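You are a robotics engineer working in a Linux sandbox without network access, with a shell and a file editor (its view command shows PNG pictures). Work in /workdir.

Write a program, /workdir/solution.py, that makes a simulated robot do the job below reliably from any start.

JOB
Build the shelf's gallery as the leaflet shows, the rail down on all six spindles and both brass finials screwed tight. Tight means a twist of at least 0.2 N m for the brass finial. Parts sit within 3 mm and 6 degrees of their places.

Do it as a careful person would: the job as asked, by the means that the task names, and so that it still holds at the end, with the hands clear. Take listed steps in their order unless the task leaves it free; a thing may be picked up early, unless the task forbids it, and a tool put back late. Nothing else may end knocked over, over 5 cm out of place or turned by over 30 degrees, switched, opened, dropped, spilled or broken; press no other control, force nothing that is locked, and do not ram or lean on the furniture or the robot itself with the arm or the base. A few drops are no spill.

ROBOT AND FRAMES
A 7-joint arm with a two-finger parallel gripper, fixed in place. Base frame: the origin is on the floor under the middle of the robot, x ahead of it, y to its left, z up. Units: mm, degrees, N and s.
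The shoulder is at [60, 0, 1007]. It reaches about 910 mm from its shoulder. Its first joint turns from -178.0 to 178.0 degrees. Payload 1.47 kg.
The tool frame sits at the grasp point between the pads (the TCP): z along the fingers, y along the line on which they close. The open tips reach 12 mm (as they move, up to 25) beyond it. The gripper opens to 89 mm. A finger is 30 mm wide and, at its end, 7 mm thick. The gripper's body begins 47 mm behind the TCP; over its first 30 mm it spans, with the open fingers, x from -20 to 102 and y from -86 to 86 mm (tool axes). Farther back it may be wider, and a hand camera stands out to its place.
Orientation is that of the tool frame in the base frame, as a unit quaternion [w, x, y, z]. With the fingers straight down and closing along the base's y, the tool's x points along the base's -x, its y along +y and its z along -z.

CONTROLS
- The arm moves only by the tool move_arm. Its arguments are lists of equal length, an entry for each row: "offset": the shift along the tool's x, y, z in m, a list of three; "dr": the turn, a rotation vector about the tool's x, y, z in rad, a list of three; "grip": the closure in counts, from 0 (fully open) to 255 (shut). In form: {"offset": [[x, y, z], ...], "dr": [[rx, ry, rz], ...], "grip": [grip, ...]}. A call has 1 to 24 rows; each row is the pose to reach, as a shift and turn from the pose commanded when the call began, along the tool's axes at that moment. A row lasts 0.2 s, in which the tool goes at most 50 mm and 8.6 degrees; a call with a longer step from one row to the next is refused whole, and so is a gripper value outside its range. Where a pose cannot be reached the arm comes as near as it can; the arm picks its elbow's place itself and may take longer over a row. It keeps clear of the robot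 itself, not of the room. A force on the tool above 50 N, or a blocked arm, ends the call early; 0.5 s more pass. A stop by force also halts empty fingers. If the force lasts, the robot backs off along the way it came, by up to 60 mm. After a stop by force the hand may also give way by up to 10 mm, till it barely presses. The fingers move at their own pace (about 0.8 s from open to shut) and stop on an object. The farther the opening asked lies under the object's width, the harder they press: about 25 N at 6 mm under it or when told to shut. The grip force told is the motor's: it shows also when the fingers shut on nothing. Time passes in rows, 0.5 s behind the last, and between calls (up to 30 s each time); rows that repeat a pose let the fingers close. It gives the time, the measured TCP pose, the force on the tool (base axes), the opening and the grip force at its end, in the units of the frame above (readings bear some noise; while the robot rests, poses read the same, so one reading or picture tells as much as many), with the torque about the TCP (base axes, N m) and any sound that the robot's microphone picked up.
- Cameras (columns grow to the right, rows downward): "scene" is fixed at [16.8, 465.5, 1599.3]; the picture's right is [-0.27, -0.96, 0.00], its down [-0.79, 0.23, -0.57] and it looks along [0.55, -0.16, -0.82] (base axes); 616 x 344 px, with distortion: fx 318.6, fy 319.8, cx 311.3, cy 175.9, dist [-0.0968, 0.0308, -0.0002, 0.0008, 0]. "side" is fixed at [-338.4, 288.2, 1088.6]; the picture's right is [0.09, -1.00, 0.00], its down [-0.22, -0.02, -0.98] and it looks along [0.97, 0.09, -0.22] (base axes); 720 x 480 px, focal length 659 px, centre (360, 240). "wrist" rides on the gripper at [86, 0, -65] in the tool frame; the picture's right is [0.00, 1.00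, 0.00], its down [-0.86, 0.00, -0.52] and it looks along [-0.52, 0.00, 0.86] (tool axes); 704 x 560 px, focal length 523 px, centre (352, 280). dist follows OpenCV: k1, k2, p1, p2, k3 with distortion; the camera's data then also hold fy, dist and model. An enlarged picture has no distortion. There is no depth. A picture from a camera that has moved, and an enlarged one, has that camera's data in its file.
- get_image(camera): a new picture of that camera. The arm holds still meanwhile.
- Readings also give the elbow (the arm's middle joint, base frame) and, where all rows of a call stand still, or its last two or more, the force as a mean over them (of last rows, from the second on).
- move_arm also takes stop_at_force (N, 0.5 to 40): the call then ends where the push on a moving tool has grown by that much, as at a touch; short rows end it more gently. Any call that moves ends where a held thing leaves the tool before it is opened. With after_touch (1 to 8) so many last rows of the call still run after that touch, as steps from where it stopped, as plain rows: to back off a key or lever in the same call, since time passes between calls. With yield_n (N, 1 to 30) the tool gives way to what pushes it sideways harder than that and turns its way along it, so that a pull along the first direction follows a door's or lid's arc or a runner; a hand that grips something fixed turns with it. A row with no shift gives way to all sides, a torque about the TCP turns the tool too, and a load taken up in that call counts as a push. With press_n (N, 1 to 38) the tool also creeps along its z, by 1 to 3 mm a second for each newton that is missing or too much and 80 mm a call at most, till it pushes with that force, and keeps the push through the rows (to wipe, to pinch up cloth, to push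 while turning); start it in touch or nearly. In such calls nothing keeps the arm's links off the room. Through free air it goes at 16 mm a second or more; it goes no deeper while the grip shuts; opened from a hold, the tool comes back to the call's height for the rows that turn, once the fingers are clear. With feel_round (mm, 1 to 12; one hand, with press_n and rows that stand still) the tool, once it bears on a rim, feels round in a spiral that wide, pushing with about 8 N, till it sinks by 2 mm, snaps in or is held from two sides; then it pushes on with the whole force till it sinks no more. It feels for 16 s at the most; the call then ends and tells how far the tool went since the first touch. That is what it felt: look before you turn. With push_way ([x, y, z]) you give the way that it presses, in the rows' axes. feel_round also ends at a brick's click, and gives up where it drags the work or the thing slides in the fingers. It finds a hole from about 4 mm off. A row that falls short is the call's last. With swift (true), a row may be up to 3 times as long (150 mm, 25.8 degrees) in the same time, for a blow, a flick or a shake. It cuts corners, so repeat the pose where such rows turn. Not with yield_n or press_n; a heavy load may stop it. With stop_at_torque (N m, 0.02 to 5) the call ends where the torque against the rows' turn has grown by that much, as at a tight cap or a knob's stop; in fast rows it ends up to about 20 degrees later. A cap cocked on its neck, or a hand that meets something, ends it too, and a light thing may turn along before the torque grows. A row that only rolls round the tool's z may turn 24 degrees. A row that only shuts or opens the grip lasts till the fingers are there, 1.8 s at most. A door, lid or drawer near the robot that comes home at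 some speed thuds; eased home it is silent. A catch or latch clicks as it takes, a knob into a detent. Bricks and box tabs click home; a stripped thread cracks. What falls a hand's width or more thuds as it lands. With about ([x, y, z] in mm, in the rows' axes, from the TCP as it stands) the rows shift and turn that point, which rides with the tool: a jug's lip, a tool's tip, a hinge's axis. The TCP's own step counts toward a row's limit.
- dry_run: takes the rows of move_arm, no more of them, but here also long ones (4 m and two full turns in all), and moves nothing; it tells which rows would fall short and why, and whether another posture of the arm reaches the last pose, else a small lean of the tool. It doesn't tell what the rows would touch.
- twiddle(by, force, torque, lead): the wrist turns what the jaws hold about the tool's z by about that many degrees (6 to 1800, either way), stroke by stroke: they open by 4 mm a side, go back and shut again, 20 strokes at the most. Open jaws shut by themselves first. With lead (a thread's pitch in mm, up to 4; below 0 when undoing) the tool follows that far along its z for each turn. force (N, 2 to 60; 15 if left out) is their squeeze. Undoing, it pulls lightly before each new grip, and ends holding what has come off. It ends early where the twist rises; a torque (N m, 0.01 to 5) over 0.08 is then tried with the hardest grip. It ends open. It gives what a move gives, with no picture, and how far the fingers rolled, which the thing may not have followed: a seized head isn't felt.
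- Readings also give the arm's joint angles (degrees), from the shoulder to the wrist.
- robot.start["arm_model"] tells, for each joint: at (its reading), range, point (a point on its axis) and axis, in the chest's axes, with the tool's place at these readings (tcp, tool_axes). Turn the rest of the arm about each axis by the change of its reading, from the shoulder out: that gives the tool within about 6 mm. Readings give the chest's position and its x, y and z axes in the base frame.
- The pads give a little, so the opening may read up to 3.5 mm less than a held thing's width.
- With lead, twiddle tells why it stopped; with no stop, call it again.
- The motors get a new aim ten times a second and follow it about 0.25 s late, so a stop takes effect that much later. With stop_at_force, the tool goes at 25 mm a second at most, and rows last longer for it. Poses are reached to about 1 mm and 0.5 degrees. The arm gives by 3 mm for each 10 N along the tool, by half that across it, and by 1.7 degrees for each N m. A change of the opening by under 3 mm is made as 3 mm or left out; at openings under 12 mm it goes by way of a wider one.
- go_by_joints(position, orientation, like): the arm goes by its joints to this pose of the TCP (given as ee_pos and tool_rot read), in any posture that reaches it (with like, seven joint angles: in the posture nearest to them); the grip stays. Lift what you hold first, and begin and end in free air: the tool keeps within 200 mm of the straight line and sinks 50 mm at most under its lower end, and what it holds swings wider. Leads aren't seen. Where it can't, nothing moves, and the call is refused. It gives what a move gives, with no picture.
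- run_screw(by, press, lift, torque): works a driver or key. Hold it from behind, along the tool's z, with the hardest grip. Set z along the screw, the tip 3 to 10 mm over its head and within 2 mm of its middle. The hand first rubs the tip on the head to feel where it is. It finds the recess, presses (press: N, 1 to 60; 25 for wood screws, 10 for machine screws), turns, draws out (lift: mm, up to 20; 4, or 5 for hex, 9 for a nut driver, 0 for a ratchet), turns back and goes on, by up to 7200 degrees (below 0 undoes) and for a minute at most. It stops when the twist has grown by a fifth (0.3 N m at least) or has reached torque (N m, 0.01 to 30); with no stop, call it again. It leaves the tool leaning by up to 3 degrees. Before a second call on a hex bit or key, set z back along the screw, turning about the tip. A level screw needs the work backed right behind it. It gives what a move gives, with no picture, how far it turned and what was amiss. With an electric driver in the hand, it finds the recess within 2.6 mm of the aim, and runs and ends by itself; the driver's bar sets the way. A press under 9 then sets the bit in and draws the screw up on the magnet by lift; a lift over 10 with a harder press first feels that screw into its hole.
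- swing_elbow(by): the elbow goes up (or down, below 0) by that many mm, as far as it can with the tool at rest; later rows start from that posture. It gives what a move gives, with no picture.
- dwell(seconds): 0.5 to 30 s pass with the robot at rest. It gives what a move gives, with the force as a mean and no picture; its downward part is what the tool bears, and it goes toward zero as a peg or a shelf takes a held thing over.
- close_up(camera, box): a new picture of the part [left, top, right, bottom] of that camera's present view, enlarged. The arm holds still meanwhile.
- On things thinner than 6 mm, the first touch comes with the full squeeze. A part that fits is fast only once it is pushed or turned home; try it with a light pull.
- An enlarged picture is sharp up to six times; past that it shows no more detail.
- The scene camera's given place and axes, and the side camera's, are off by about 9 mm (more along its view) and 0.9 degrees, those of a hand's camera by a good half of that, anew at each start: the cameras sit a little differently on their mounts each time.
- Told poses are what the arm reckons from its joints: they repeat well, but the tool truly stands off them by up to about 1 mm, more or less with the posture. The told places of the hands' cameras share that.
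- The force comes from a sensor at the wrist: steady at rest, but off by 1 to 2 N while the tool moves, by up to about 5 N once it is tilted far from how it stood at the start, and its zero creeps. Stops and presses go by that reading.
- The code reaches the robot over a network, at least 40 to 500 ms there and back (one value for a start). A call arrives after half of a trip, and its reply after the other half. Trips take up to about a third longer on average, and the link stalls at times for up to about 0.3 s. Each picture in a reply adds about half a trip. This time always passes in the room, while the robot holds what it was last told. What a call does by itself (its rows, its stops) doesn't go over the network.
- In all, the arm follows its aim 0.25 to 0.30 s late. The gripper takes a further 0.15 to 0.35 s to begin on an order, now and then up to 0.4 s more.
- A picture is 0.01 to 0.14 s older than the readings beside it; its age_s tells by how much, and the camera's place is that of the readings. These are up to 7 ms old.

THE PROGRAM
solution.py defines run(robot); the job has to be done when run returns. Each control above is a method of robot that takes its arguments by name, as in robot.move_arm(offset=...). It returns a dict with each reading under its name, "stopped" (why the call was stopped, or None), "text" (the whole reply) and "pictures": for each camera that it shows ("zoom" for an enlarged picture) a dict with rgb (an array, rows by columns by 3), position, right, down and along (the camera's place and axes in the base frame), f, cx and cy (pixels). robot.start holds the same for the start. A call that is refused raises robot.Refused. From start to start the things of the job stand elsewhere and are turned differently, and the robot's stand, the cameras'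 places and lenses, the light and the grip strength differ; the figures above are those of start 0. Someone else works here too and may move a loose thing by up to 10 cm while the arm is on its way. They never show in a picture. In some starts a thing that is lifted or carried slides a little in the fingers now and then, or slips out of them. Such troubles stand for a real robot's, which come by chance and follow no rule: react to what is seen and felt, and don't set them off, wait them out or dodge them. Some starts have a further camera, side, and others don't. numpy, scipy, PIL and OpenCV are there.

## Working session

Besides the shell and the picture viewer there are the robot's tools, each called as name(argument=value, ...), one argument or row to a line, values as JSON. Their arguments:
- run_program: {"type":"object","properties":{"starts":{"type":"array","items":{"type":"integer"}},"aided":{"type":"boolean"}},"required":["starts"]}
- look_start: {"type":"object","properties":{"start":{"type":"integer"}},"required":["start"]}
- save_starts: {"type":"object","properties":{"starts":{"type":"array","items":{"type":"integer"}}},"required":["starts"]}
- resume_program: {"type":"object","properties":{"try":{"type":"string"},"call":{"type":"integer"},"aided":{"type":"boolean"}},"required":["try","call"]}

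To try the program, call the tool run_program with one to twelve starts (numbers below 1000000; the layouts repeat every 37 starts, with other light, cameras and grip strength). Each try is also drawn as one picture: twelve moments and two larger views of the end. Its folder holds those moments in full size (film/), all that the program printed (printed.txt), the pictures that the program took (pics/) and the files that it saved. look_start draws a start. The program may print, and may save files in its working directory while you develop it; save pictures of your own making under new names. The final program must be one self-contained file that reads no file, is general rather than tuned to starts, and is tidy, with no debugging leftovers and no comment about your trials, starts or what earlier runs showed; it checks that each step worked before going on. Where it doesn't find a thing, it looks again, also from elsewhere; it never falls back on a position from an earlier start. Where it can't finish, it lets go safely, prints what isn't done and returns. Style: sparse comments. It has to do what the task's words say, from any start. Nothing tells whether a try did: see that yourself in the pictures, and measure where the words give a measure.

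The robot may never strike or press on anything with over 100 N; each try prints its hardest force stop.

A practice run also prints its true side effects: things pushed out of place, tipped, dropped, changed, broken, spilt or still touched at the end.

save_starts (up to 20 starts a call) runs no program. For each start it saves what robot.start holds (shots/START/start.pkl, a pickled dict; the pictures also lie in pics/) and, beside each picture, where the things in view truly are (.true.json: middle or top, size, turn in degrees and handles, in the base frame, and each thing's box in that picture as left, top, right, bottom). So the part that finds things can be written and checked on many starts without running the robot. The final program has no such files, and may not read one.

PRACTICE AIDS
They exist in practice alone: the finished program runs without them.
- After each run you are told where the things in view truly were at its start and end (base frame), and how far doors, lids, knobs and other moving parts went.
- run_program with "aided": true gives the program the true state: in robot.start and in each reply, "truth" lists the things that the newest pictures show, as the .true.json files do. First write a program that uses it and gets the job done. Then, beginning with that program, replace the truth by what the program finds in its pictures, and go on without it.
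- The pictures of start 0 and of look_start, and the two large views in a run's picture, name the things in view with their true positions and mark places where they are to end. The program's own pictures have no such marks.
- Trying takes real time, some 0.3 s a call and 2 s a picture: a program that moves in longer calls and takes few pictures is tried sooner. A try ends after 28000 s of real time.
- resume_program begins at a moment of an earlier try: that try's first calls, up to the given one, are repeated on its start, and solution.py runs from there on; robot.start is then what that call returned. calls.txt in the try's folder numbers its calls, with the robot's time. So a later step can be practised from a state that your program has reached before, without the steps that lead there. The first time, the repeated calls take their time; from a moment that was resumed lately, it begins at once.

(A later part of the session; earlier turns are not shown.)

```bash
cd /workdir && cat src/a_base.py src/b_vision.py src/c_kinds.py
```

```text
import math
from functools import lru_cache

import cv2
import numpy as np
from scipy.optimize import least_squares
from scipy.spatial.distance import cdist
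from scipy.spatial.transform import Rotation

UP = np.array([0.0, 0.0, 1.0])


def unit(v):
    v = np.asarray(v, float)
    return v / (np.linalg.norm(v, axis=-1, keepdims=True) + 1e-12)


def norm(v):
    return float(np.linalg.norm(v))


def flat(v):
    return np.array([v[0], v[1], 0.0])


def heading(deg):
    return np.array([math.cos(math.radians(deg)), math.sin(math.radians(deg)), 0.0])


def bearing(v):
    return math.degrees(math.atan2(v[1], v[0]))


def angle(a, b):
    return math.degrees(math.acos(float(np.clip(unit(a) @ unit(b), -1, 1))))


def turn(axis, deg):
    return Rotation.from_rotvec(unit(axis) * math.radians(deg)).as_matrix()


def rotvec(R):
    return Rotation.from_matrix(R).as_rotvec()


def from_rotvec(v):
    return Rotation.from_rotvec(v).as_matrix()


def align(a, b):
    """The smallest turn that takes direction a to b."""
    c = np.cross(unit(a), unit(b))
    return turn(c if norm(c) > 1e-9 else across(a), angle(a, b))


def across(a):
    return unit(np.cross(a, [1, 0, 0] if abs(unit(a)[0]) < 0.9 else [0, 1, 0]))


def pose(R, p):
    T = np.eye(4)
    T[:3, :3], T[:3, 3] = R, p
    return T


def inv(T):
    return pose(T[:3, :3].T, -T[:3, :3].T @ T[:3, 3])


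def apply(T, p):
    return np.asarray(p, float) @ T[:3, :3].T + T[:3, 3]


def shifted(T, v):
    return pose(T[:3, :3], T[:3, 3] + v)


def turned(T, R, about):
    return pose(R @ T[:3, :3], about + R @ (T[:3, 3] - about))


def frame(z, y):
    z = unit(z)
    y = unit(y - (y @ z) * z)
    return np.column_stack([np.cross(y, z), y, z])


def blend(A, B, t):
    return pose(A[:3, :3] @ from_rotvec(t * rotvec(A[:3, :3].T @ B[:3, :3])), A[:3, 3] + t * (B[:3, 3] - A[:3, 3]))


def gap(A, B):
    return norm(A[:3, 3] - B[:3, 3]), math.degrees(norm(rotvec(A[:3, :3].T @ B[:3, :3])))


class Kinematics:
    """Closed-form kinematics of the arm; the last joint's angle spans its redundancy."""
    LINKS = [(0, 0, 0), (0, -90, 0), (0, 90, 293), (52.5, 90, 0), (77.5, 90, 342.5), (0, 90, 0), (76, -90, 247)]

    def __init__(self, start):
        model = start['arm_model']
        self.shoulder = np.array(start['chest position']) + model['point'][0]
        self.low, self.high = np.array(model['range'], float).T

    def frames(self, q):
        q = np.radians(np.atleast_2d(q) * [1, 1, 1, -1, 1, 1, 1] + [0, 0, 0, 180, 0, 0, 0])
        T = np.tile(pose(np.eye(3), self.shoulder), (len(q), 1, 1))
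        out = []
        for i, (a, alpha, d) in enumerate(self.LINKS):
            c, s = np.cos(q[:, i]), np.sin(q[:, i])
            ca, sa = math.cos(math.radians(alpha)), math.sin(math.radians(alpha))
            M = np.zeros((len(q), 4, 4))
            M[:, 0, 0], M[:, 0, 1], M[:, 0, 3] = c, -s, a
            M[:, 1, 0], M[:, 1, 1], M[:, 1, 2], M[:, 1, 3] = s * ca, c * ca, -sa, -sa * d
            M[:, 2, 0], M[:, 2, 1], M[:, 2, 2], M[:, 2, 3] = s * sa, c * sa, ca, ca * d
            M[:, 3, 3] = 1
            T = T @ M
            out.append(T)
        return np.stack(out, 1)

    def postures(self, T, q7=None):
        q7 = np.radians(np.arange(-170, 171, 5.0) if q7 is None else q7)
        R, z7 = T[:3, :3], T[:3, 2]
        x6 = np.outer(np.cos(q7), R[:, 0]) - np.outer(np.sin(q7), R[:, 1])
        z6 = np.cross(x6, z7)
        W = T[:3, 3] - 247 * z7 - 76 * x6 - self.shoulder
        L = np.linalg.norm(W, axis=1)
        l1, l2 = math.hypot(293, 52.5), math.hypot(342.5, 77.5)
        b1, b2 = math.atan2(52.5, 293), math.atan2(77.5, 342.5)
        ok = (L < l1 + l2 - 0.5) & (L > 200)
        q7, x6, z6, W, L = q7[ok], x6[ok], z6[ok], W[ok], L[ok]
        w = W / L[:, None]
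        at_wrist = np.arccos((L * L + l2 * l2 - l1 * l1) / (2 * L * l2))
        at_shoulder = np.arccos((L * L + l1 * l1 - l2 * l2) / (2 * L * l1))
        q4 = math.pi - at_wrist - at_shoulder - b1 - b2
        e1 = unit(z6 - np.sum(z6 * w, 1)[:, None] * w)
        e2 = np.cross(w, e1)
        g = at_wrist + b2
        c = np.sum(z6 * w, 1) / np.tan(g) / (np.sum(z6 * e1, 1) + 1e-12)
        out = []
        for sign in (1, -1):
            n = c[:, None] * e1 + sign * np.sqrt(np.clip(1 - c * c, 0, 1))[:, None] * e2
            z5 = np.cos(g)[:, None] * w - np.sin(g)[:, None] * n
            h = (at_shoulder + b1)[:, None]
            z3, x3 = np.cos(h) * w + np.sin(h) * n, np.sin(h) * w - np.cos(h) * n
            z4 = np.cross(x3, z3)
            x4 = np.cos(q4)[:, None] * x3 + np.sin(q4)[:, None] * z3
            x5 = np.cross(z5, z6)
            q5 = np.arctan2(np.sum(np.cross(x4, x5) * z5, 1), np.sum(x4 * x5, 1))
            q6 = np.arctan2(np.sum(np.cross(x5, x6) * z6, 1), np.sum(x5 * x6, 1))
            for flip in (1, -1):
                q2 = flip * np.arccos(np.clip(z3[:, 2], -1, 1))
                q1 = np.arctan2(flip * z3[:, 1], flip * z3[:, 0])
                z2 = np.column_stack([-np.sin(q1), np.cos(q1), 0 * q1])
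                x2 = np.cross(z2, z3)
                q3 = np.arctan2(np.sum(np.cross(x2, x3) * z3, 1), np.sum(x2 * x3, 1))
                out.append(np.degrees(np.column_stack([q1, q2, q3, math.pi - q4, q5, q6, q7]))[np.abs(c) <= 1])
        q = np.vstack(out)
        return q[np.all((q > self.low + 3) & (q < self.high - 3), 1)]


CAMERA = pose(frame([-0.517, 0, 0.856], [-0.856, 0, -0.517]), [86, 0, -64.3])


class Lens:
    """What is learnt about the wrist camera: the error of its mount and how pine looks to it."""

    def __init__(self):
        self.mount = np.eye(4)
        self.pine = np.log([167, 142, 110]).astype(np.float32)


class View:
    """A wrist picture with its camera."""

    def __init__(self, picture, lens, opening):
        u, _, v = np.linalg.svd(np.column_stack([picture['right'], picture['down'], picture['along']]))
        self.told = pose(u @ v, picture['position'])
        self.tool = self.told @ inv(CAMERA)
        self.f = float(picture['f'])
        self.centre = np.array([picture['cx'], picture['cy']]) - 0.5
        self.rgb = np.asarray(picture['rgb'])
        self.size = np.array(self.rgb.shape[1::-1])
        self.opening = opening
        self.logs = np.log(cv2.GaussianBlur(self.rgb.astype(np.float32), (0, 0), 0.8) + 12)
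        self.adopt(lens)

    def adopt(self, lens):
        self.pose = self.told @ lens.mount
        self.back = inv(self.pose)
        self.eye = self.pose[:3, 3]
        self.pine = lens.pine
        self.maps = {}
        fingers = silhouette(self, self.tool, finger_pieces(self.opening))
        self.free = 1 - cv2.dilate(fingers, np.ones((2 * int(0.005 * self.f) + 1,) * 2, np.uint8))

    def project(self, P):
        c = apply(self.back, P)
        return c[..., :2] / np.maximum(c[..., 2:], 1.0) * self.f + self.centre

    def scale(self, P):
        """Pixels per millimetre at P."""
        return self.f / max(apply(self.back, P)[2], 1.0)

    def on_level(self, uv, z):
        uv = np.asarray(uv, float)
        ray = np.concatenate([(uv - self.centre) / self.f, np.ones(uv.shape[:-1] + (1,))], -1) @ self.pose[:3, :3].T
        return self.eye + ray * ((z - self.eye[2]) / np.minimum(ray[..., 2:], -1e-3))

    def inside(self, uv, margin=0):
        return np.all((uv >= margin) & (uv <= self.size - 1 - margin), -1)

    def sees(self, P, margin=2):
        uv = self.project(P)
        return self.inside(uv, margin) & (lookup(self.free, uv) > 0)

    def colour(self, name):
        """From 0 to 1, how much each pixel has that colour."""
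        if not self.maps:
            red, light, blue = cv2.split(self.logs - self.pine)
            red, blue = red - light, blue - light
            green = np.minimum(ramp(-red - 0.8 * blue, 0.1, 0.24), ramp(-red, 0.1, 0.18)) * ramp(light, -1.3, -1)
            brass = ramp(0.7 * red - blue, 0.15, 0.33)
            gleam = ramp(light, 0.15, 0.3) * ramp(red - blue, -0.4, -0.25)
            brass = np.maximum(brass, gleam * cv2.morphologyEx(brass, cv2.MORPH_CLOSE, np.ones((21, 21), np.uint8)))
            white = ramp(blue - red + 0.25 * light, 0.15, 0.3) * ramp(light, -0.7, -0.3) * (1 - np.maximum(green, brass))
            grey = ramp(-cv2.blur(red + 0.3 * blue, (3, 3)), -0.03, 0.06)
            plain = ramp(light, -1.2, -0.9) * (1 - np.maximum(np.maximum(white, green), brass))
            self.maps = {'green': green, 'brass': brass, 'white': white, 'grey': grey * plain, 'brown': (1 - grey) * plain}
        return self.maps[name]

    def spots(self, scale):
        """How much darker each pixel is than what lies round it, for spots as small as a hole."""
        kernel = cv2.getStructuringElement(cv2.MORPH_RECT, (int(11 * scale) | 1,) * 2)
        return cv2.morphologyEx(self.logs.mean(2), cv2.MORPH_BLACKHAT, kernel)


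def ramp(x, low, high):
    return np.clip((x - low) / (high - low), 0, 1)


def lookup(image, uv):
    i = np.clip(np.rint(uv), 0, np.array(image.shape[1::-1]) - 1).astype(int)
    return image[i[..., 1], i[..., 0]]


def sample(image, uv):
    uv = np.asarray(uv, np.float32)
    return cv2.remap(image, uv[..., 0], uv[..., 1], cv2.INTER_LINEAR, borderMode=cv2.BORDER_REPLICATE)


def paint(shape, outlines):
    mask = np.zeros(shape, np.uint8)
    for uv in outlines:
        cv2.fillConvexPoly(mask, cv2.convexHull(np.clip(uv * 16, -2e5, 2e5).astype(np.int32)), 1, cv2.LINE_8, 4)
    return mask


def silhouette(view, T, pieces):
    return paint(view.rgb.shape[:2], [view.project(apply(T, p)) for p in pieces])


def box(x, y, z):
    return np.array([[a, b, c] for a in x for b in y for c in z], float)


def ring(r, z, n=48):
    t = np.arange(n) * 2 * math.pi / n
    return np.column_stack([r * np.cos(t), r * np.sin(t), np.full(n, z)])


def lathe(profile, n=48):
    return [np.vstack([ring(r0, z0, n), ring(r1, z1, n)]) for (z0, r0), (z1, r1) in zip(profile, profile[1:]) if z1 > z0]


def mirrored(half):
    return [(-z, r) for z, r in half[::-1]] + half


def tip_reach(opening):
    """How far the finger tips stand beyond the TCP."""
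    return math.sqrt(55.0 ** 2 - (opening / 2 - 8.8) ** 2) - 29.7


def finger_pieces(opening):
    pieces = [box((-15.2, 15.2), (0, 7), (-39, 0)), box((-8, 8), (7, 14), (-39, -7)),
              box((-15, 15), (1, 21), (-60, -36)), box((-12, 12), (5, 36), (-70, -50))]
    return [(p + [0, opening / 2, tip_reach(opening)]) * [1, side, 1] for side in (1, -1) for p in pieces]


def outline(view, T, pieces, step):
    """Points of the silhouette of a union of convex pieces, with their outward normals in the picture."""
    shapes = [view.project(apply(T, p)) for p in pieces]
    points, normals = [], []
    for piece, uv in zip(pieces, shapes):
        i = cv2.convexHull(uv.astype(np.float32), returnPoints=False, clockwise=False)[:, 0]
        j = np.roll(i, -1)
        length = np.linalg.norm(piece[j] - piece[i], axis=1) + 1e-9
        total = np.concatenate([[0], np.cumsum(length)])
        s = np.arange(step / 2, total[-1], step)
        k = np.searchsorted(total, s) - 1
        t = ((s - total[k]) / length[k])[:, None]
        points.append(piece[i[k]] * (1 - t) + piece[j[k]] * t)
        normals.append(unit(uv[j] - uv[i])[k][:, ::-1] * [1, -1])
    points, normals = np.vstack(points), np.vstack(normals)
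    uv = view.project(apply(T, points))
    keep = view.inside(uv, 4)
    if len(pieces) > 1:
        mask = paint(view.rgb.shape[:2], shapes)
        keep &= (lookup(mask, uv + 1.8 * normals) == 0) & (lookup(mask, uv + 3.5 * normals) == 0)
    return points[keep], normals[keep]


# Weights on log R, G, B that rise from the surroundings into a thing of that colour.
TINTS = {'green': (-3.0, 3.6, -0.6), 'brass': (0.6, 0.6, -1.2), 'white': (-1.2, 0.0, 1.7), 'dark': (-0.6, -0.3, 0.0),
         'grey': (-3.0, 4.5, -1.2), 'pine': (0.3, 1.2, -1.2)}


def find_edges(view, uv, normals, tint, reach):
    """For each point, the offset along its normal to the best edge, and that edge's strength; with no tint any edge counts."""
    t = np.arange(-math.ceil(reach) - 3, math.ceil(reach) + 4, 1.0)
    line = uv[:, None] + t[None, :, None] * normals[:, None]
    side = normals[:, None, ::-1] * [1.0, -1.0]
    logs = sum(sample(view.logs, line + k * side) for k in (-1, 0, 1)) / 3
    drop = (logs[:, :-4] + 2 * logs[:, 1:-3] - 2 * logs[:, 3:-1] - logs[:, 4:]) / 3
    signed = drop @ TINTS[tint] if tint else 0.4 * np.linalg.norm(drop, axis=2)
    strength = np.maximum(signed, 0) + 0.15 * np.linalg.norm(drop, axis=2) * (signed > -0.02)
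    strength[:, 1:-1] *= (strength[:, 1:-1] >= strength[:, :-2]) & (strength[:, 1:-1] >= strength[:, 2:])
    t, strength = t[3:-3], strength[:, 1:-1]
    best = np.argmax(np.sqrt(strength) * np.exp(-0.25 * (t / reach) ** 2), 1)
    # The lens blurs in linear light, so that is where the edge is halfway.
    offset, span = t[best], np.arange(-3, 3.1, 0.5)
    for _ in range(2):
        line = uv[:, None] + (offset[:, None] + span)[..., None] * normals[:, None]
        light = sum(sample(view.rgb, line + k * side).astype(float) ** 2.2 for k in (-1, 0, 1))
        inner, outer = light[:, :2].mean(1), light[:, -2:].mean(1)
        way = (inner - outer) / (inner + outer + 1) ** 2
        share = np.einsum('ijk,ik->ij', light - outer[:, None], way) / (np.sum((inner - outer) * way, 1)[:, None] + 1e-12)
        offset = offset + np.clip(np.clip(share[:, 1:-1], -0.1, 1.1).sum(1) * 0.5 - 2.75, -1, 1)
    return offset, strength[np.arange(len(uv)), best]


def fit(place, spreads, views, contour, reaches):
    """Moves a model's contours onto the pictures' edges.

    place(x) is the model's pose and spreads the range expected of x; contour(view, T) lists
    (points, normals, tint); reaches are the search ranges in mm. Returns the pose and the
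    share of the contour that lies on an edge.
    """
    x = np.zeros(len(spreads))
    prior = np.diag(1 / np.square(np.array(spreads, float)))
    for reach in list(reaches) + [None]:
        T = place(x)
        nearby = [T] + [place(x + d) for d in np.eye(len(x)) * 1e-3]
        misses, slopes, weights, hits = [], [], [], []
        for view in views:
            for points, normals, tint in contour(view, T):
                if len(points) < 3:
                    continue
                uv = np.array([view.project(apply(M, points)) for M in nearby])
                scale = view.scale(apply(T, points.mean(0)))
                pixels = max((reach or reaches[-1]) * scale, 2.0)
                offset, strength = find_edges(view, uv[0], normals, tint, pixels)
                spread = max(0.3 * pixels, 0.6)
                misses.append(offset / spread)
                slopes.append(np.sum((uv[1:] - uv[0]) * normals, 2).T / 1e-3 / spread)
                weights.append(0.3 * ramp(strength, 0.02, 0.1))
                hits.append((np.abs(offset) < max(1.0, 0.35 * scale)) & (strength > 0.03))
        if not hits:
            return T, 0.0
        if reach is None:
            return T, np.concatenate(hits).sum() / max(sum(map(len, hits)), 12)
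        r, J, weight = np.concatenate(misses), np.vstack(slopes), np.concatenate(weights)
        move = np.zeros(len(x))
        for soft in (4.0, 3.0, 2.0, 1.6, 1.6):
            w = weight / (1 + ((J @ move - r) / soft) ** 2) ** 2
            move = np.linalg.solve(J.T @ (J * w[:, None]) + prior, J.T @ (w * r) - prior @ x)
        x += move


def nudged(T, x):
    """T shifted by x[:3] mm and turned by x[3:] degrees about its own axes."""
    return T @ pose(from_rotvec(np.radians(np.append(x[3:], np.zeros(6 - len(x))))), x[:3])


def slid(T, x):
    """A flat thing's pose, shifted by x[:3] mm and turned by x[3] degrees about the vertical."""
    return T @ pose(turn(UP, x[3]), x[:3])


class Plan:
    """The pictures laid out on a level grid, for finding flat shapes."""
    CELL = 2.5

    def __init__(self, views, level):
        feet = np.array([v.on_level(v.centre, level) for v in views])
        self.middle = (feet.min(0) + feet.max(0)) / 2
        self.n = int((np.linalg.norm(feet - self.middle, axis=1).max() + 330) / self.CELL)
        span = np.arange(-self.n, self.n + 1) * self.CELL
        self.grid = np.stack(np.meshgrid(span, span, [0]), -1)[:, :, 0] + flat(self.middle)
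        self.views = views

    def layer(self, image_of, level):
        """The mean of what the pictures show at that level; 0 where none sees it."""
        total, count = np.zeros((2,) + self.grid.shape[:2], np.float32)
        for view in self.views:
            uv = view.project(self.grid + level * UP)
            seen = sample(view.free, uv) * view.inside(uv, 2)
            total += seen * sample(image_of(view), uv)
            count += seen
        return total / np.maximum(count, 1)

    def cover(self, T, piece):
        return paint(self.grid.shape[:2], [(apply(T, piece) - self.middle)[:, :2] / self.CELL + self.n])

    def match(self, terms, level, headings):
        """The best pose for a pattern and its score; each term is a layer, a weight and a rectangle (x, x, y, y)."""
        size, pad = 2 * self.n + 1, 100
        best = (None, -math.inf)
        for deg in headings:
            M = cv2.getRotationMatrix2D((self.n, self.n), float(deg), 1) + [[0, 0, pad], [0, 0, pad]]
            sums, score = {}, 0
            for layer, weight, rectangle in terms:
                if id(layer) not in sums:
                    sums[id(layer)] = cv2.integral(cv2.warpAffine(layer, M, (size + 2 * pad,) * 2), sdepth=cv2.CV_32F)
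                x0, x1, y0, y1 = (int(math.floor(v / self.CELL + 1)) + pad for v in rectangle)
                S = sums[id(layer)]
                strip = S[y1:y1 + size] - S[y0:y0 + size]
                score = score + (strip[:, x1:x1 + size] - strip[:, x0:x0 + size]) * (weight / (x1 - x0) / (y1 - y0))
            _, top, _, (i, j) = cv2.minMaxLoc(score)
            if top > best[1]:
                R = turn(UP, deg)
                best = (pose(R, flat(self.middle) + R @ [i - self.n, j - self.n, 0] * self.CELL + level * UP), top)
        return best


def surround(layer, weight, x, y, width):
    """Pattern terms for the four strips round a rectangle."""
    return [(layer, weight / 4, r) for r in ((-x - width, -x, -y, y), (x, x + width, -y, y),
                                             (-x, x, -y - width, -y), (-x, x, y, y + width))]


class Kind:
    """A turned part: its colour, its painted profile as (z, radius), and the tilts in which it lies at rest."""

    def __init__(self, name, tint, profile, tilts, pegs=()):
        self.name, self.tint, self.profile, self.tilts = name, tint, profile, tilts
        self.pieces, self.rough = lathe(profile), lathe(profile, 16)
        self.foot, self.head = profile[0][0], profile[-1][0]
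        self.radius = max(r for _, r in profile)
        self.pegged = bool(pegs)
        self.reversible = profile[0][1] == profile[-1][1]
        whole = [(-z, r) for z, r in pegs[::-1]] + list(profile) + list(pegs)
        self.whole = np.array(whole).T
        heights = np.union1d(self.whole[0], np.arange(whole[0][0], whole[-1][0], 4.0))
        self.points = np.vstack([ring(np.interp(z, *self.whole), z, 14) for z in heights])
        slopes = np.degrees(np.arctan2(*np.diff(profile, axis=0).T[::-1]))
        bends = np.abs(np.diff(np.concatenate([[90], slopes, [-90]])))
        self.rings = np.vstack([ring(r, z, int(4 * r)) for (z, r), bend in zip(profile, bends) if bend > 38])

    def resting_height(self, tilt):
        return -min(z * math.cos(math.radians(tilt)) - r * math.sin(math.radians(tilt)) for z, r in self.profile)

    def contour(self, view, T):
        return [(*outline(view, T, self.pieces, max(1.0, 2.5 / view.scale(T[:3, 3]))), self.tint)]

    def creases(self, view, T):
        """The sharp rings, which show in any light."""
        rays = unit(apply(inv(T), view.eye) - self.rings)
        probes = self.rings[:, None] + rays[:, None] * np.geomspace(0.6, 40, 16)[:, None]
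        buried = np.linalg.norm(probes[..., :2], axis=2) < np.interp(probes[..., 2], *self.whole, 0, 0) - 0.05
        points = self.rings[~buried.any(1) & view.inside(view.project(apply(T, self.rings)), 4)]
        along = view.project(apply(T, points + 0.01 * np.cross(UP, points))) - view.project(apply(T, points))
        return [(points, unit(along)[:, ::-1] * [1, -1], None)]


SPINDLE = mirrored([(5.1, 7.95), (14.6, 4.65), (18.05, 6.55), (21.7, 4.3), (23.5, 7.5), (28.5, 7.5)])
PEGS = [(28.6, 3), (34, 3), (36.5, 1.5)]
WHITE = Kind('white spindle', 'white', SPINDLE, (90,), PEGS)
GREEN = Kind('green spindle', 'green', SPINDLE, (90,), PEGS)
POST = Kind('post', 'green', mirrored([(5.4, 11.5), (9.55, 8.6), (13.5, 10.55), (17.5, 8.55), (20.55, 12), (28.5, 12)]), (90,))
FINIAL = Kind('finial', 'brass', [(-18.65, 9), (-16.7, 9), (-13.7, 5.9), (-8.4, 7.8), (-4.85, 12.4), (4.7, 12.3), (12.35, 1.9)], (76, 92, 143))

# The shelf's frame lies on its top, in the middle of the row, with y toward its free side.
ROW = [POST, WHITE, GREEN, WHITE, WHITE, GREEN, WHITE, POST]
SLOTS = box((np.arange(8) - 3.5) * 52, [0], [0])
SHELF_HEIGHT, BOARD_HEIGHT, HOLE_RADIUS, RAIL_LEVEL = 22, 9, 3.3, 57
SHELF = box((-210, 210), (-24, 96), (-SHELF_HEIGHT, 0))
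ROD = Kind('rod', 'brass', [(0, 3), (78.9, 3), (80, 1.9)], ())
RAIL = box((-200, 200), (-11, 11), (-6.5, 6.5))
SPINDLE_BOARD = box((-75, 75), (-100, 100), (-BOARD_HEIGHT, 0))
HOLDERS = np.array([[-35, -55, 10], [35, -55, 10], [-35, 5, 10]])
HOLDER = box((-15, 15), (-15, 15), (-10, 0))
RAIL_BOARD = box((-150, 150), (-35, 35), (-BOARD_HEIGHT, 0))
BARS = [box((x - 3, x + 3), (-25, 25), (0, 8)) for x in (-105, 105)]
# The leaflet's frame lies on the table, in the middle of its front edge; the sheet leans back.
LEAFLET = box((-210, 210), (0, 193), (0, 3))
SHEET = box((-210, 210), (0, 3), (0, 300))
SHEET_LEAN = pose(turn([1, 0, 0], -28), [0, 0, 0])
```

```bash
cd /workdir && cat src/d_space.py src/e_arm.py
```

```text
def hand_boxes(opening):
    """The hand as boxes in tool axes, one side of its mirror plane: lows and highs."""
    y, z = opening / 2, tip_reach(opening)
    boxes = np.array([
        (-15.2, y, z - 42, 15.2, y + 7, z), (-8.5, y, z - 42, 8.5, y + 14, z - 7),
        (-16, y, z - 72, 16, y + 21, z - 38), (-13, y, z - 90, 13, y + 37, z - 51), (-10, y, z - 100, 10, y + 54, z - 62),
        (-29, -55, -80, 29, 55, -45), (-36, -56, -115, 36, 56, -80), (-44, -54, -190, 44, 54, -115),
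        (-64, -22, -133, -30, 22, -82), (70, -25, -111, 119, 25, -59), (30, -13, -145, 92, 13, -88)])
    return boxes[:, :3], boxes[:, 3:]


@lru_cache(64)
def hand_corners(opening):
    low, high = hand_boxes(opening)
    corners = np.concatenate([np.where(k, high, low) for k in box((0, 1), (0, 1), (0, 1))])
    return np.vstack([corners, corners * [1, -1, 1]])


def box_distance(points, low, high):
    d = np.maximum(low - points, points - high)
    return np.linalg.norm(np.maximum(d, 0), axis=-1) + np.minimum(d.max(-1), 0)


def box_edges(corners, step):
    low, high = corners.min(0), corners.max(0)
    spans = [np.linspace(a, b, int((b - a) / step) + 2) for a, b in zip(low, high)]
    return np.vstack([box(*[spans[k] if k == axis else (low[k], high[k]) for k in range(3)]) for axis in range(3)])


class Solid:
    """An obstacle: a box, given by its corners, or else points on its outside."""

    def __init__(self, T, points):
        self.bounds = (points.min(0), points.max(0)) if len(points) == 8 else None
        self.points = apply(T, box_edges(points, 5) if self.bounds else points)
        self.back = inv(T)
        self.middle = (self.points.min(0) + self.points.max(0)) / 2
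        self.radius = np.linalg.norm(self.points - self.middle, axis=1).max()

    def distance(self, points):
        if self.bounds:
            return box_distance(apply(self.back, points), *self.bounds)
        return cdist(points, self.points).min(1)


class Space:
    """The table's height and the things on it, for keeping the arm clear."""

    def __init__(self, table):
        self.table = table
        self.solids = {}

    def near(self, P, reach, skip=()):
        return [s for name, s in self.solids.items() if name not in skip and norm(s.middle - P) < s.radius + reach]

    def hand_clearance(self, T, opening, skip=(), load=None):
        low, high = hand_boxes(opening)
        corners = apply(T, hand_corners(opening))
        least = corners[:, 2].min() - self.table
        solids = self.near(apply(T, [0, 0, -60]), 190, skip)
        if solids and least > -1:
            points = apply(inv(T), np.vstack([s.points for s in solids]))
            points[:, 1] = np.abs(points[:, 1])
            points = points[np.all((points > low.min(0) - 30) & (points < high.max(0) + 30), 1)]
            least = min([least, box_distance(points[:, None], low, high).min(initial=30)]
                        + [s.distance(corners).min() for s in solids if s.bounds])
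        if load is not None:
            least = min(least, self.load_clearance(apply(T, load), skip))
        return least

    def load_clearance(self, points, skip=()):
        middle = points.mean(0)
        solids = self.near(middle, np.linalg.norm(points - middle, axis=1).max() + 30, skip)
        return min([points[:, 2].min() - self.table] + [s.distance(points).min() for s in solids])

    def arm_clearance(self, frames):
        elbow, wrist, flange = frames[3, :3, 3], frames[5, :3, 3], apply(frames[6], [0, 0, -200])
        bend = wrist - 180 * frames[4, :3, 2]
        points = np.vstack([np.linspace(elbow, bend, 3), np.linspace(bend, wrist, 4), np.linspace(wrist, flange, 3)])
        boxes = [s for s in self.near(wrist, 400) if s.bounds]
        return min([points[:, 2].min() - self.table - 45] + [s.distance(points).min() for s in boxes]) - 62

    def hidden(self, eye, points, skip=()):
        """Which of the points lie behind another thing, seen from eye."""
        out = np.zeros(len(points), bool)
        rays = unit(points - eye)
        far = np.linalg.norm(points - eye, axis=1)
        for s in self.near(points.mean(0), 200, skip):
            if not s.bounds:
                along = rays @ (s.points - eye).T
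                off = np.sum((s.points - eye) ** 2, 1) - along ** 2
                out |= np.any((off < 9) & (along < far[:, None] - 3), 1)
            else:
                o, d = apply(s.back, eye), rays @ s.back[:3, :3].T + 1e-9
                a, b = (s.bounds[0] - o) / d, (s.bounds[1] - o) / d
                enter, leave = np.minimum(a, b).max(1), np.maximum(a, b).min(1)
                out |= (leave - enter > 2) & (enter < far - 4)
        return out


class Trouble(Exception):
    """A step didn't work; the caller looks again and retries."""


def downward(p, camera_bearing, tilt=0):
    """A tool pose with the fingers down and the camera toward a bearing; tilt raises the camera's side."""
    x = heading(camera_bearing)
    return pose(np.column_stack([x, np.cross(x, UP), -UP]) @ turn([0, 1, 0], tilt), p)


class Arm:
    FULL = 88.8

    def __init__(self, robot, space):
        self.robot, self.space = robot, space
        self.model = Kinematics(robot.start)
        self.lens = Lens()
        self.load = None
        self.read(robot.start)
        self.aim = self.pose.copy()
        self.counts = self.counts_for(self.opening)

    def read(self, reply):
        w, x, y, z = reply['tool_rot']
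        self.pose = pose(Rotation.from_quat([x, y, z, w]).as_matrix(), reply['ee_pos'])
        self.q = np.array(reply['joint angles'], float)
        self.opening = float(reply['width'])
        self.force, self.torque = np.array(reply['wrist_force']), np.array(reply['ft_torque'])
        self.stopped = reply.get('stopped') or ''
        self.text = reply['text']

    def counts_for(self, opening):
        return int(np.clip(round((self.FULL - opening) / 0.3483), 0, 255))

    def look(self):
        return View(self.robot.get_image(camera='wrist')['pictures']['wrist'], self.lens, self.opening)

    def rows(self, poses, counts=None, **options):
        """Runs through the poses; returns whether the call ran to its end."""
        counts = counts or [self.counts] * len(poses)
        steps = [inv(self.aim) @ T for T in poses]
        self.read(self.robot.move_arm(offset=[(D[:3, 3] / 1000).tolist() for D in steps],
                                      dr=[rotvec(D[:3, :3]).tolist() for D in steps], grip=counts, **options))
        self.counts = counts[-1]
        miss, twist = gap(self.pose, poses[-1])
        if 'press_n' in options or 'yield_n' in options:
            self.settle()
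        elif self.stopped or miss > 2.5 + 0.35 * norm(self.force) or twist > 2 + 2 * norm(self.torque):
            path = [self.aim] + list(poses)
            path = [blend(A, B, t) for A, B in zip(path, path[1:]) for t in np.linspace(0, 1, 21)]
            self.settle()
            nearest = min(path, key=lambda T: np.dot(gap(T, self.aim), (1, 1)))
            if np.dot(gap(nearest, self.aim), (1, 1)) < 2.5:
                self.aim = nearest
            self.stopped = self.stopped or 'fell short'
        else:
            self.aim = poses[-1].copy()
        return not self.stopped

    def settle(self):
        """Takes the commanded pose from the readings, allowing for how far the arm gives."""
        z = self.pose[:3, 2]
        push = self.force if norm(self.force) > 3 else np.zeros(3)
        self.aim = shifted(self.pose, -0.15 * (push + (push @ z) * z))

    def line(self, T, step=25, **options):
        distance, twist = gap(self.aim, T)
        n = max(1, math.ceil(distance / step), math.ceil(twist / 7))
        return self.follow([blend(self.aim, T, (i + 1) / n) for i in range(n)], **options)

    def follow(self, poses, **options):
        return all(self.rows(poses[i:i + 24], **options) for i in range(0, len(poses), 24))

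    def touch(self, T, force=4.0, gently=10):
        """Goes toward T, slowly over the last millimetres; returns whether it met something on the way."""
        distance, twist = gap(self.aim, T)
        gently = min(gently, distance)
        left = np.concatenate([np.linspace(distance, gently, math.ceil((distance - gently) / 5) + 1)[1:],
                               np.linspace(gently, 0, max(math.ceil(gently / 1.5), math.ceil(twist / 7)) + 1)[1:]])
        if self.follow([blend(T, self.aim, d / max(distance, 1e-6)) for d in left], stop_at_force=force):
            return False
        if 'force' not in self.stopped:
            raise Trouble('the arm was stopped: ' + self.stopped)
        return True

    def go(self, T, step=25):
        if not self.line(T, step):
            raise Trouble('the arm was stopped: ' + self.stopped)

    def open_to(self, opening):
        if self.counts != self.counts_for(opening):
            self.rows([self.aim] * 2, [self.counts_for(opening)] * 2)

    def strain(self, q):
        """How awkward postures are."""
        q = np.atleast_2d(q)
        over = np.maximum(np.abs(q - [0, 20, 0, 95, 0, 55, 0]) - [95, 60, 40, 55, 70, 65, 125], 0)
        return 0.3 * np.abs(q[:, 2]) + 0.1 * np.abs(q[:, 4]) + over @ [4, 1, 1, 3, 1, 1.5, 1.5]

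    def posture(self, T, near=None, fine=False):
        """The best posture for a pose and its cost, or None."""
        Q = self.model.postures(T, np.arange(-172, 173, 1.0 if fine else 4.0))
        Q = Q[(Q[:, 3] > 30) & (np.abs(Q[:, 2]) < 110) & (Q[:, 5] > -50)]
        if not len(Q):
            return None, math.inf
        cost = self.strain(Q)
        rank = cost if near is None else 0.3 * cost + np.abs(Q - near).sum(1)
        return Q[np.argmin(rank)], cost[np.argmin(rank)]

    def reachable(self, poses):
        """The cost of passing through the poses in one posture."""
        q, worst = self.posture(poses[0])
        for T in poses[1:]:
            if q is None:
                break
            last, (q, cost) = q, self.posture(T, q)
            worst = math.inf if q is None or np.abs(q - last).max() > 50 else max(worst, cost)
        return worst

    def lowest(self, T, opening=None):
        """The height of the hand's lowest point: with the given opening, or as it is and with its load."""
        points = hand_corners(opening or self.opening)
        if opening is None and self.load is not None:
            points = np.vstack([points, self.load])
        return (points @ T[2, :3]).min() + T[2, 3]

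    def raised(self, q, height):
        T = self.model.frames(q)[0, -1]
        rise = height - self.lowest(T)
        if rise < 5:
            return q
        for back in (0, 30, 70, 130):
            up, _ = self.posture(shifted(T, rise * UP - back * unit(flat(T[:3, 3] - self.model.shoulder))), q, True)
            if up is not None:
                return up
        return q

    def room(self, a, b, margin):
        """Whether the straight way in joint angles from a to b stays clear."""
        ends = self.model.frames(np.array([a, b]))[:, -1]
        distance, twist = gap(*ends)
        n = int(distance / 15 + twist / (3 if self.load is not None else 7) + np.abs(a - b).max() / 10) + 2
        clear = [self.space.hand_clearance(T, self.opening, load=self.load) for T in ends]
        for t, F in zip(np.linspace(0, 1, n), self.model.frames(np.linspace(a, b, n))):
            need = min(margin, clear[0] - 2 + 0.2 * t * distance, clear[1] - 2 + 0.2 * (1 - t) * distance)
            if self.space.hand_clearance(F[-1], self.opening, load=self.load) < need or self.space.arm_clearance(F) < 0:
                return False
        return True

    def route(self, goal):
        ends = self.model.frames(np.array([self.q, goal]))[:, -1]
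        distance, twist = gap(*ends)
        if distance < 70 and np.abs(goal - self.q).max() < 50 and self.room(self.q, goal, 12):
            return [goal]
        for height in (115, 150, 200, 290) if self.load is None else (80, 100, 120, 150, 200, 290):
            a, b = (self.raised(q, self.space.table + height) for q in (self.q, goal))
            if not (self.room(self.q, a, 12) and self.room(b, goal, 12)):
                continue
            if self.room(a, b, 12):
                return [a, b, goal]
            for lift in (15, 30):
                middle = (a + b) / 2 - [0, lift, 0, 0, 0, lift, 0]
                if self.room(a, middle, 12) and self.room(middle, b, 12):
                    return [a, middle, b, goal]
        raise Trouble('no clear way for the arm')

    def jump(self, q, T=None, split=True):
        """Goes straight in joint angles to a posture; by rows along that way if the robot declines."""
        T = self.model.frames(q)[0, -1] if T is None else T
        x, y, z, w = Rotation.from_matrix(T[:3, :3]).as_quat()
        try:
            self.read(self.robot.go_by_joints(position=T[:3, 3].tolist(), orientation=[w, x, y, z], like=q.tolist()))
        except self.robot.Refused:
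            if split:
                self.jump((self.q + q) / 2, None, False)
                return self.jump(q, T, False)
            way = self.model.frames(np.linspace(self.q, q, int(np.abs(q - self.q).max() / 20) + 2))[1:-1, -1]
            for P in list(way) + [T]:
                self.go(P)
            return
        self.aim = T.copy()
        if self.stopped or gap(self.pose, T)[0] > 4:
            self.settle()
            raise Trouble('the arm was stopped: ' + self.stopped)

    def travel(self, T):
        """Goes to a pose through free air, over the things on the table."""
        goal, _ = self.posture(T, fine=True)
        if goal is None:
            raise Trouble('out of reach')
        for q in self.route(goal)[:-1]:
            if np.abs(q - self.q).max() > 1 and np.abs(q - goal).max() > 1e-6:
                self.jump(q)
        self.jump(goal, T)

    def aimed(self, P, distance, camera_bearing, tilt):
        """The tool pose from which the camera has P in the middle of its picture."""
        T = downward(np.zeros(3), camera_bearing, tilt)
        return shifted(T, P - apply(T @ CAMERA @ self.lens.mount, [0, -0.06 * distance, distance]))

    def viewpoint(self, points, distance, skip=(), apart=(), side=None):
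        """A pose to see the points from: at an angle to the eyes in apart, or as near to a given side as may be."""
        P = points.mean(0)
        options = []
        for swing in range(-180, 180, 20):
            for tilt in (-20, -5, 10, 25, 40, 55, 65):
                for far in (distance, distance * 1.35):
                    T = self.aimed(P, far, bearing(self.aim[:3, 0]) + swing, tilt)
                    eye = apply(T, CAMERA[:3, 3])
                    cost = abs(angle(eye - P, UP) - 30) if side is None else 2 * angle(eye - P, side)
                    cost += 0.1 * abs(swing) + (far - distance) / 4 + sum(3 * max(0, 38 - angle(eye - P, e - P)) for e in apart)
                    options.append((cost, T, eye))
        best, least = None, math.inf
        for cost, T, eye in sorted(options, key=lambda o: o[0]):
            if cost >= least:
                break
            cost += 0.5 * self.posture(T)[1]
            if cost < least and self.space.hand_clearance(T, self.opening, load=self.load) > 20:
                cost += 150 * self.space.hidden(eye, points, skip).mean()
                if cost < least:
                    best, least = T, cost
        if best is None:
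            raise Trouble('no place to look from')
        return best
```

```bash
cd /workdir && cat src/f_find.py
```

```text
class Part:
    def __init__(self, kind, T):
        self.kind, self.pose = kind, T

    @property
    def centre(self):
        return self.pose[:3, 3]

    @property
    def axis(self):
        return self.pose[:3, 2]


def hole_contour(view, T, centres, radius):
    points, normals = [np.zeros((0, 3))], [np.zeros((0, 2))]
    for centre in centres:
        rim = ring(radius, 0, 16) + centre
        if view.sees(apply(T, rim), 6).all():
            points.append(rim)
            normals.append(unit(view.project(apply(T, rim + ring(0.1, 0, 16))) - view.project(apply(T, rim))))
    return np.vstack(points), np.vstack(normals), 'dark'


def visible(view, T, contour, space=None, skip=()):
    """The contour without what the fingers or other things hide."""
    out = []
    for points, normals, tint in contour:
        world = apply(T, points)
        keep = view.sees(world, 4)
        if space and keep.any():
            keep[keep] = ~space.hidden(view.eye, world[keep], skip)
        out.append((points[keep], normals[keep], tint))
    return out


def fit_block(views, T0, corners, tint, reaches, spreads=(6, 6, 1.5, 3), space=None, skip=()):
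    """Fits a box that lies flat."""
    return fit(lambda x: slid(T0, x), spreads, views,
               lambda view, T: visible(view, T, [(*outline(view, T, [corners], 5), tint)], space, skip), reaches)


def fit_part(views, part, reaches, spreads=(5, 5, 5, 12, 12), space=None):
    T, share = fit(lambda x: nudged(part.pose, x), spreads, views,
                   lambda view, T: visible(view, T, part.kind.contour(view, T), space, [part]), reaches)
    return Part(part.kind, T), share


def fit_held(view, kind, hold):
    """A part's pose in the fingers and the share of its edges that show; it may have slid or swung from hold."""
    def fitted(start, spreads):
        T, share = fit(lambda x: view.tool @ nudged(start, x), spreads, [view], kind.creases, (0.9, 0.6, 0.4))
        return inv(view.tool) @ T, share

    slopes = [cv2.Sobel(cv2.GaussianBlur(view.logs.mean(2), (0, 0), 0.9), cv2.CV_32F, *d) for d in ((1, 0), (0, 1))]
    slides = box(np.arange(-8, 8.1, 0.7), [0], np.arange(-16, 16.1, 0.7))
    rated = []
    for deg in np.arange(-40, 41, 2.5):
        start = nudged(hold, [0, 0, 0, 0, deg])
        points, (nu, nv) = [a.T for a in kind.creases(view, view.tool @ start)[0][:2]]
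        uv = view.project(apply(view.tool @ start, points.T + slides[:, None]))
        du, dv = (sample(g, uv) for g in slopes)
        edge = np.clip(np.abs(du * nu + dv * nv) - 1.5 * np.abs(du * nv - dv * nu), 0, 0.15)
        score = np.mean(edge * view.inside(uv), 1)
        rated.append((score.max(), nudged(start, slides[score.argmax()])))
    options = [fitted(start, (2, 0.5, 2, 0.7, 4)) for _, start in sorted(rated, key=lambda r: -r[0])[:8]]
    still, share = fitted(hold, (0.4, 0.5, 0.4, 0.5, 0.7))
    moved = max(options, key=lambda o: o[1])
    fit_held.q=(share,moved[1],inv(hold)@still,inv(hold)@moved[0])
    return moved if moved[1] > share + 0.06 else (still, share)


def find_row(views, level, seated, railed):
    """Roughly where the shelf's row is, from its holes and rods and from what already stands on it."""
    plan = Plan(views, level)
    if railed:
        return plan.match(rail_pattern(plan, level + 66), level, range(0, 180, 1))

    def widened(image_of, z):
        def image(view):
            scale = view.scale(view.on_level(view.centre, level))
            return cv2.dilate(image_of(view, scale), np.ones((int(12 * scale) | 1,) * 2, np.uint8))
        return plan.layer(image, level + z)

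    holes = widened(lambda view, scale: ramp(view.spots(scale), 0.4, 0.7), 0)
    layers = {tint: widened(lambda view, _: view.colour(tint), 40) for tint in ('brass', 'green', 'white')}
    terms = []
    for k, (x, _, _) in enumerate(SLOTS):
        layer = layers[ROW[k].tint] if k in seated else layers['brass'] if ROW[k] is POST else holes
        terms.append((layer, 1 / 8, (x - 3, x + 3, -3, 3)))
        terms += [(layer, -1 / 16, (x + d - 3, x + d + 3, -3, 3)) for d in (-26, 26)]
    terms.append((layers['white'], -0.5 * (not seated), (-150, 150, -8, 8)))
    return plan.match(terms, level, np.arange(0, 360 if seated else 180, 1.5))


def hole_centres(view, row):
    """The slots whose holes show in a picture, with the holes' middles."""
    scale = view.scale(row[:3, 3])
    spots = view.spots(scale) * view.free
    _, _, stats, centres = cv2.connectedComponentsWithStats((spots > 0.4).astype(np.uint8))
    area, longest = stats[:, 4] / scale ** 2, stats[:, 2:4].max(1) / scale
    centres = centres[(area > 12) & (area < 70) & (longest < 12)]
    out = []
    for slot in SLOTS[1:-1]:
        P = apply(row, slot)
        off = np.linalg.norm(view.on_level(centres, P[2]) - P, axis=1)
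        if len(off) and off.min() < 20:
            middle = centres[off.argmin()]
            rim = view.project(P + ring(HOLE_RADIUS, 0, 24)) - view.project(P)
            normals = unit(np.roll(rim, -1, 0) - np.roll(rim, 1, 0))[:, ::-1] * [-1, 1]
            for _ in range(2):
                offset, _ = find_edges(view, middle + rim, normals, 'dark', 2)
                middle = middle + np.linalg.lstsq(normals, offset, rcond=None)[0]
            if view.sees(view.on_level(middle + 1.5 * rim, P[2]), 2).all():
                out.append((slot, middle))
    return out


def calibrate(views, row):
    """The camera's mount and the row's pose, from the holes seen from several sides, and the fit's error in pixels."""
    sightings = [(view, slot, uv) for view in views for slot, uv in hole_centres(view, row)]
    if len(sightings) < 14:
        return np.eye(4), row, math.inf

    def misses(x):
        mount, T = nudged(np.eye(4), x[:6]), slid(row, x[6:])
        seen = [(view, apply(inv(view.told @ mount) @ T, slot), uv) for view, slot, uv in sightings]
        return np.concatenate([c[:2] / c[2] * view.f + view.centre - uv for view, c, uv in seen] + [x[:3] / 30])

    result = least_squares(misses, np.zeros(10), loss='soft_l1', f_scale=0.5)
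    return nudged(np.eye(4), result.x[:6]), slid(row, result.x[6:]), np.percentile(np.abs(result.fun), 85)


def rail_pattern(plan, level):
    white = plan.layer(lambda view: view.colour('white'), level)
    return [(white, 1, (-197, 197, -6, 6))] + [(white, -0.5, (-200, 200, y, y + 10)) for y in (-28, 18)] \
        + [(white, -0.05, (x, x + 15, -6, 6)) for x in (-218, 203)]


def rail_contour(view, T):
    """The rail's outline, the edge between the two long faces that show, and its end holes."""
    eye, half = apply(inv(T), view.eye), RAIL.max(0)
    corner = np.sign(eye) * half
    contour = [(*outline(view, T, [RAIL], 3), 'white')]
    if np.all(np.abs(eye[1:]) - half[1:] > 0.12 * norm(eye[1:])):
        points = box(np.arange(-195, 196, 4), [corner[1]], [corner[2]])
        along = view.project(apply(T, points + [1, 0, 0])) - view.project(apply(T, points))
        seen = view.inside(view.project(apply(T, points)), 4)
        contour.append((points[seen], unit(along[seen])[:, ::-1] * [1, -1], None))
    ends = [P for P in SLOTS[::7] + [0, 0, corner[2]] if angle(eye - P, corner * UP) < 60]
    return contour + [hole_contour(view, T, ends, HOLE_RADIUS + 0.3)]


def fit_rail(views, T0, space=None):
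    """The best fit of the rail, begun from several rolls about its length."""
    def fitted(start, reaches, edges):
        return fit(lambda x: nudged(start, x), (8, 8, 8, 25, 3, 3), views,
                   lambda view, T: visible(view, T, rail_contour(view, T)[:edges], space, ['rail']), reaches)
    rough = [fitted(nudged(T0, [0, 0, 0, roll]), (7, 4, 2), 1)[0] for roll in range(0, 180, 30)]
    return max((fitted(T, (3, 2, 1, 0.7), 3) for T in rough + [T0]), key=lambda r: r[1])


def find_table(plan, table):
    """The outline of as much of the table's top as the pictures show."""
    brown = cv2.blur(plan.layer(lambda view: view.colour('brown'), table), (7, 7)) > 0.45
    brown = cv2.morphologyEx(brown.astype(np.uint8), cv2.MORPH_OPEN, np.ones((7, 7), np.uint8))
    _, labels, stats, _ = cv2.connectedComponentsWithStats(brown)
    large = (stats[:, 4] * plan.CELL ** 2 > 20000)[labels] & (brown > 0)
    return cv2.boxPoints(cv2.minAreaRect(plan.grid[large][:, :2].astype(np.float32)))


def within(outline, P):
    """How far a point lies inside an outline."""
    return cv2.pointPolygonTest(outline, (float(P[0]), float(P[1])), True)


def find_leaflet(plan, table, shelf):
    def paper(view):
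        size = int(14 * view.scale(view.on_level(view.centre, table))) | 1
        return cv2.morphologyEx(view.colour('white'), cv2.MORPH_CLOSE, np.ones((size, size), np.uint8))
    white = plan.layer(paper, table)
    terms = [(white, 0.6, (-205, 205, 3, 25)), (white, 0.4, (-205, 205, 25, 100)), (white, -1, (-210, 210, -25, -3)),
             (white, -0.1, (-240, -213, -10, 25)), (white, -0.1, (213, 240, -10, 25))]
    T, score = plan.match(terms, table, bearing(shelf[:3, 3]) - 90 + np.arange(-70, 71, 1.5))
    return T if score > 0.6 else None


def find_boards(plan, table, taken, rail):
    """The boards that show, as corners and pose; taken is where none can lie, rail where one may be hidden."""
    level = table + BOARD_HEIGHT
    grey = plan.layer(lambda view: view.colour('grey') + 0.8 * view.colour('white'), level)
    boards = []
    for corners in (SPINDLE_BOARD, SPINDLE_BOARD, RAIL_BOARD):
        x, y, _ = corners.max(0)
        inner = np.where(rail, 0.6, grey * (1 - taken)).astype(np.float32)
        outer = np.where(rail | taken, 0.3, grey).astype(np.float32)
        T, score = plan.match([(inner, 1, (-x, x, -y, y))] + surround(outer, -1, x, y, 12), level, range(0, 180, 2))
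        T, share = fit_block(plan.views, T, corners, 'grey', (5, 2.5, 1.5), (6, 6, 1, 3))
        plan.q=getattr(plan,'q',[])+[(score,share)]
        if score > 0.1 and share > 0.25:
            boards.append((corners, T))
            taken = taken | plan.cover(T, corners)
    return boards


def templates(view, kind, R, P, scale, size):
    """A part's silhouette and the band round it, drawn at scale pixels per millimetre."""
    shrink = scale / view.scale(P)
    shapes = [(view.project(apply(pose(R, P), p)) - view.project(P)) * shrink + size for p in kind.rough]
    inside = paint((2 * size + 1,) * 2, shapes)
    band = cv2.dilate(inside, np.ones((7, 7), np.uint8)) - cv2.dilate(inside, np.ones((3, 3), np.uint8))
    return inside.astype(np.float32), band.astype(np.float32)


def guesses(tint):
    """The ways in which a part of that colour may rest: kind, turn and height of its middle above the support."""
    for kind in (WHITE, GREEN, POST, FINIAL):
        if kind.tint == tint:
            yield kind, np.eye(3), -kind.foot + (10 if kind in (WHITE, GREEN) else 0)
            for tilt in kind.tilts:
                for deg in range(0, 180, 15) if kind.reversible else range(0, 360, 30):
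                    yield kind, turn(UP, deg) @ turn([0, 1, 0], tilt), kind.resting_height(tilt)


def best_guesses(layers, tint, around, reach, table):
    """The parts of that colour near a point that explain most of the pictures, and how well they do."""
    scale, size = 0.7, 32
    half = size + int((reach + 30) * scale)
    span = np.arange(-reach, reach + 1, 1.5)
    grid = box(span, span, (0, BOARD_HEIGHT, SHELF_HEIGHT)).reshape(len(span), -1, 3) + [around[0], around[1], table]
    patches = []
    for view, (evidence, own, unknown) in layers.items():
        if view.inside(view.project(around), -20 * view.scale(around)):
            shrink = scale / view.scale(around)
            M = np.column_stack([np.eye(2) * shrink, half - view.project(around) * shrink])
            evidence, own, unknown = (cv2.warpAffine(a, M, (2 * half + 1,) * 2) for a in (evidence, own, unknown))
            patches.append((view, M, (evidence * unknown, own * unknown, unknown)))
    found = []
    for kind, R, height in guesses(tint) if patches else ():
        score = seen = whole = 0
        for view, M, (evidence, own, known) in patches:
            inside, band = templates(view, kind, R, np.array([around[0], around[1], table + 5 + height]), scale, size)
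            uv = view.project(grid + height * UP) @ M[:, :2].T + M[:, 2] - size
            gain, spill, area = (cv2.matchTemplate(a, b, cv2.TM_CCORR) for a, b in ((evidence, inside), (own, band), (known, inside)))
            score = score + sample(gain - 0.8 * spill * area / band.sum(), uv)
            seen, whole = seen + sample(area, uv), max(whole, inside.sum())
        i = np.unravel_index(np.argmax(score), grid.shape[:2])
        found.append((score[i], Part(kind, pose(R, grid[i] + height * UP)), score[i] / max(seen[i], whole)))
    found.sort(key=lambda f: -f[0])
    return [(part, quality) for score, part, quality in found[:8] if score > 0.7 * found[0][0] and quality > 0.15]


def identify(views, layers, tint, around, table, space):
    """The part of that colour near a point, or None."""
    options = best_guesses(layers, tint, around, 40, table)
    options = options and best_guesses(layers, tint, options[0][0].centre, 10, table)
    fits = [(*fit_part(views, part, (4, 2, 1.2), space=space), quality) for part, quality in options if quality > 0.3]
    if fits:
        part, share, quality = max(fits, key=lambda f: f[1] + 0.3 * f[2])
        part.q=(quality,share)
        if share > (0.38 if tint == 'brass' else 0.5):
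            return part


def find_parts(views, known, table, top, space=None):
    """The loose turned parts in the pictures; known lists the pose and pieces of what isn't one."""
    unknown = {view: view.free.astype(np.float32) for view in views}

    def explain(T, pieces, margin):
        for view in views:
            unknown[view] *= 1 - cv2.dilate(silhouette(view, T, pieces), np.ones((int(2 * margin * view.scale(T[:3, 3])) | 1,) * 2, np.uint8))

    for T, pieces in known:
        explain(T, pieces, 3)
    parts = []
    for tint in ('green', 'brass', 'white'):
        seeds, layers = [], {}
        for view in views:
            own = view.colour(tint)
            other = np.max([view.colour(t) for t in ('green', 'brass', 'white') if t != tint], 0)
            layers[view] = (2 * own - 1 + other * (1 - own), own, unknown[view])
            scale = view.scale(view.on_level(view.centre, table + 35))
            own = cv2.resize(own * unknown[view], None, fx=0.5 / scale, fy=0.5 / scale, interpolation=cv2.INTER_AREA)
            blob = cv2.GaussianBlur(own, (0, 0), 2.2) - cv2.GaussianBlur(own, (0, 0), 8)
            for v, u in np.argwhere((blob > 0.25) & (blob == cv2.dilate(blob, np.ones((7, 7), np.uint8)))):
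                seeds.append((blob[v, u], view, (np.array([u, v]) + 0.5) * 2 * scale - 0.5))
        failed = []
        for _, view, uv in sorted(seeds, key=lambda seed: -seed[0]):
            around = view.on_level(uv, table + (15 if tint == 'brass' else 35))
            while lookup(unknown[view], uv) and within(top, around) > -25 and not any(norm(around - P) < 15 for P in failed):
                part = identify(views, layers, tint, around, table, space)
                if part and within(top, part.centre) > -5 and all(norm(part.centre - p.centre) > 10 for p in parts):
                    parts.append(part)
                    explain(part.pose, part.kind.rough, 2)
                else:
                    failed.append(around)
    return parts
```

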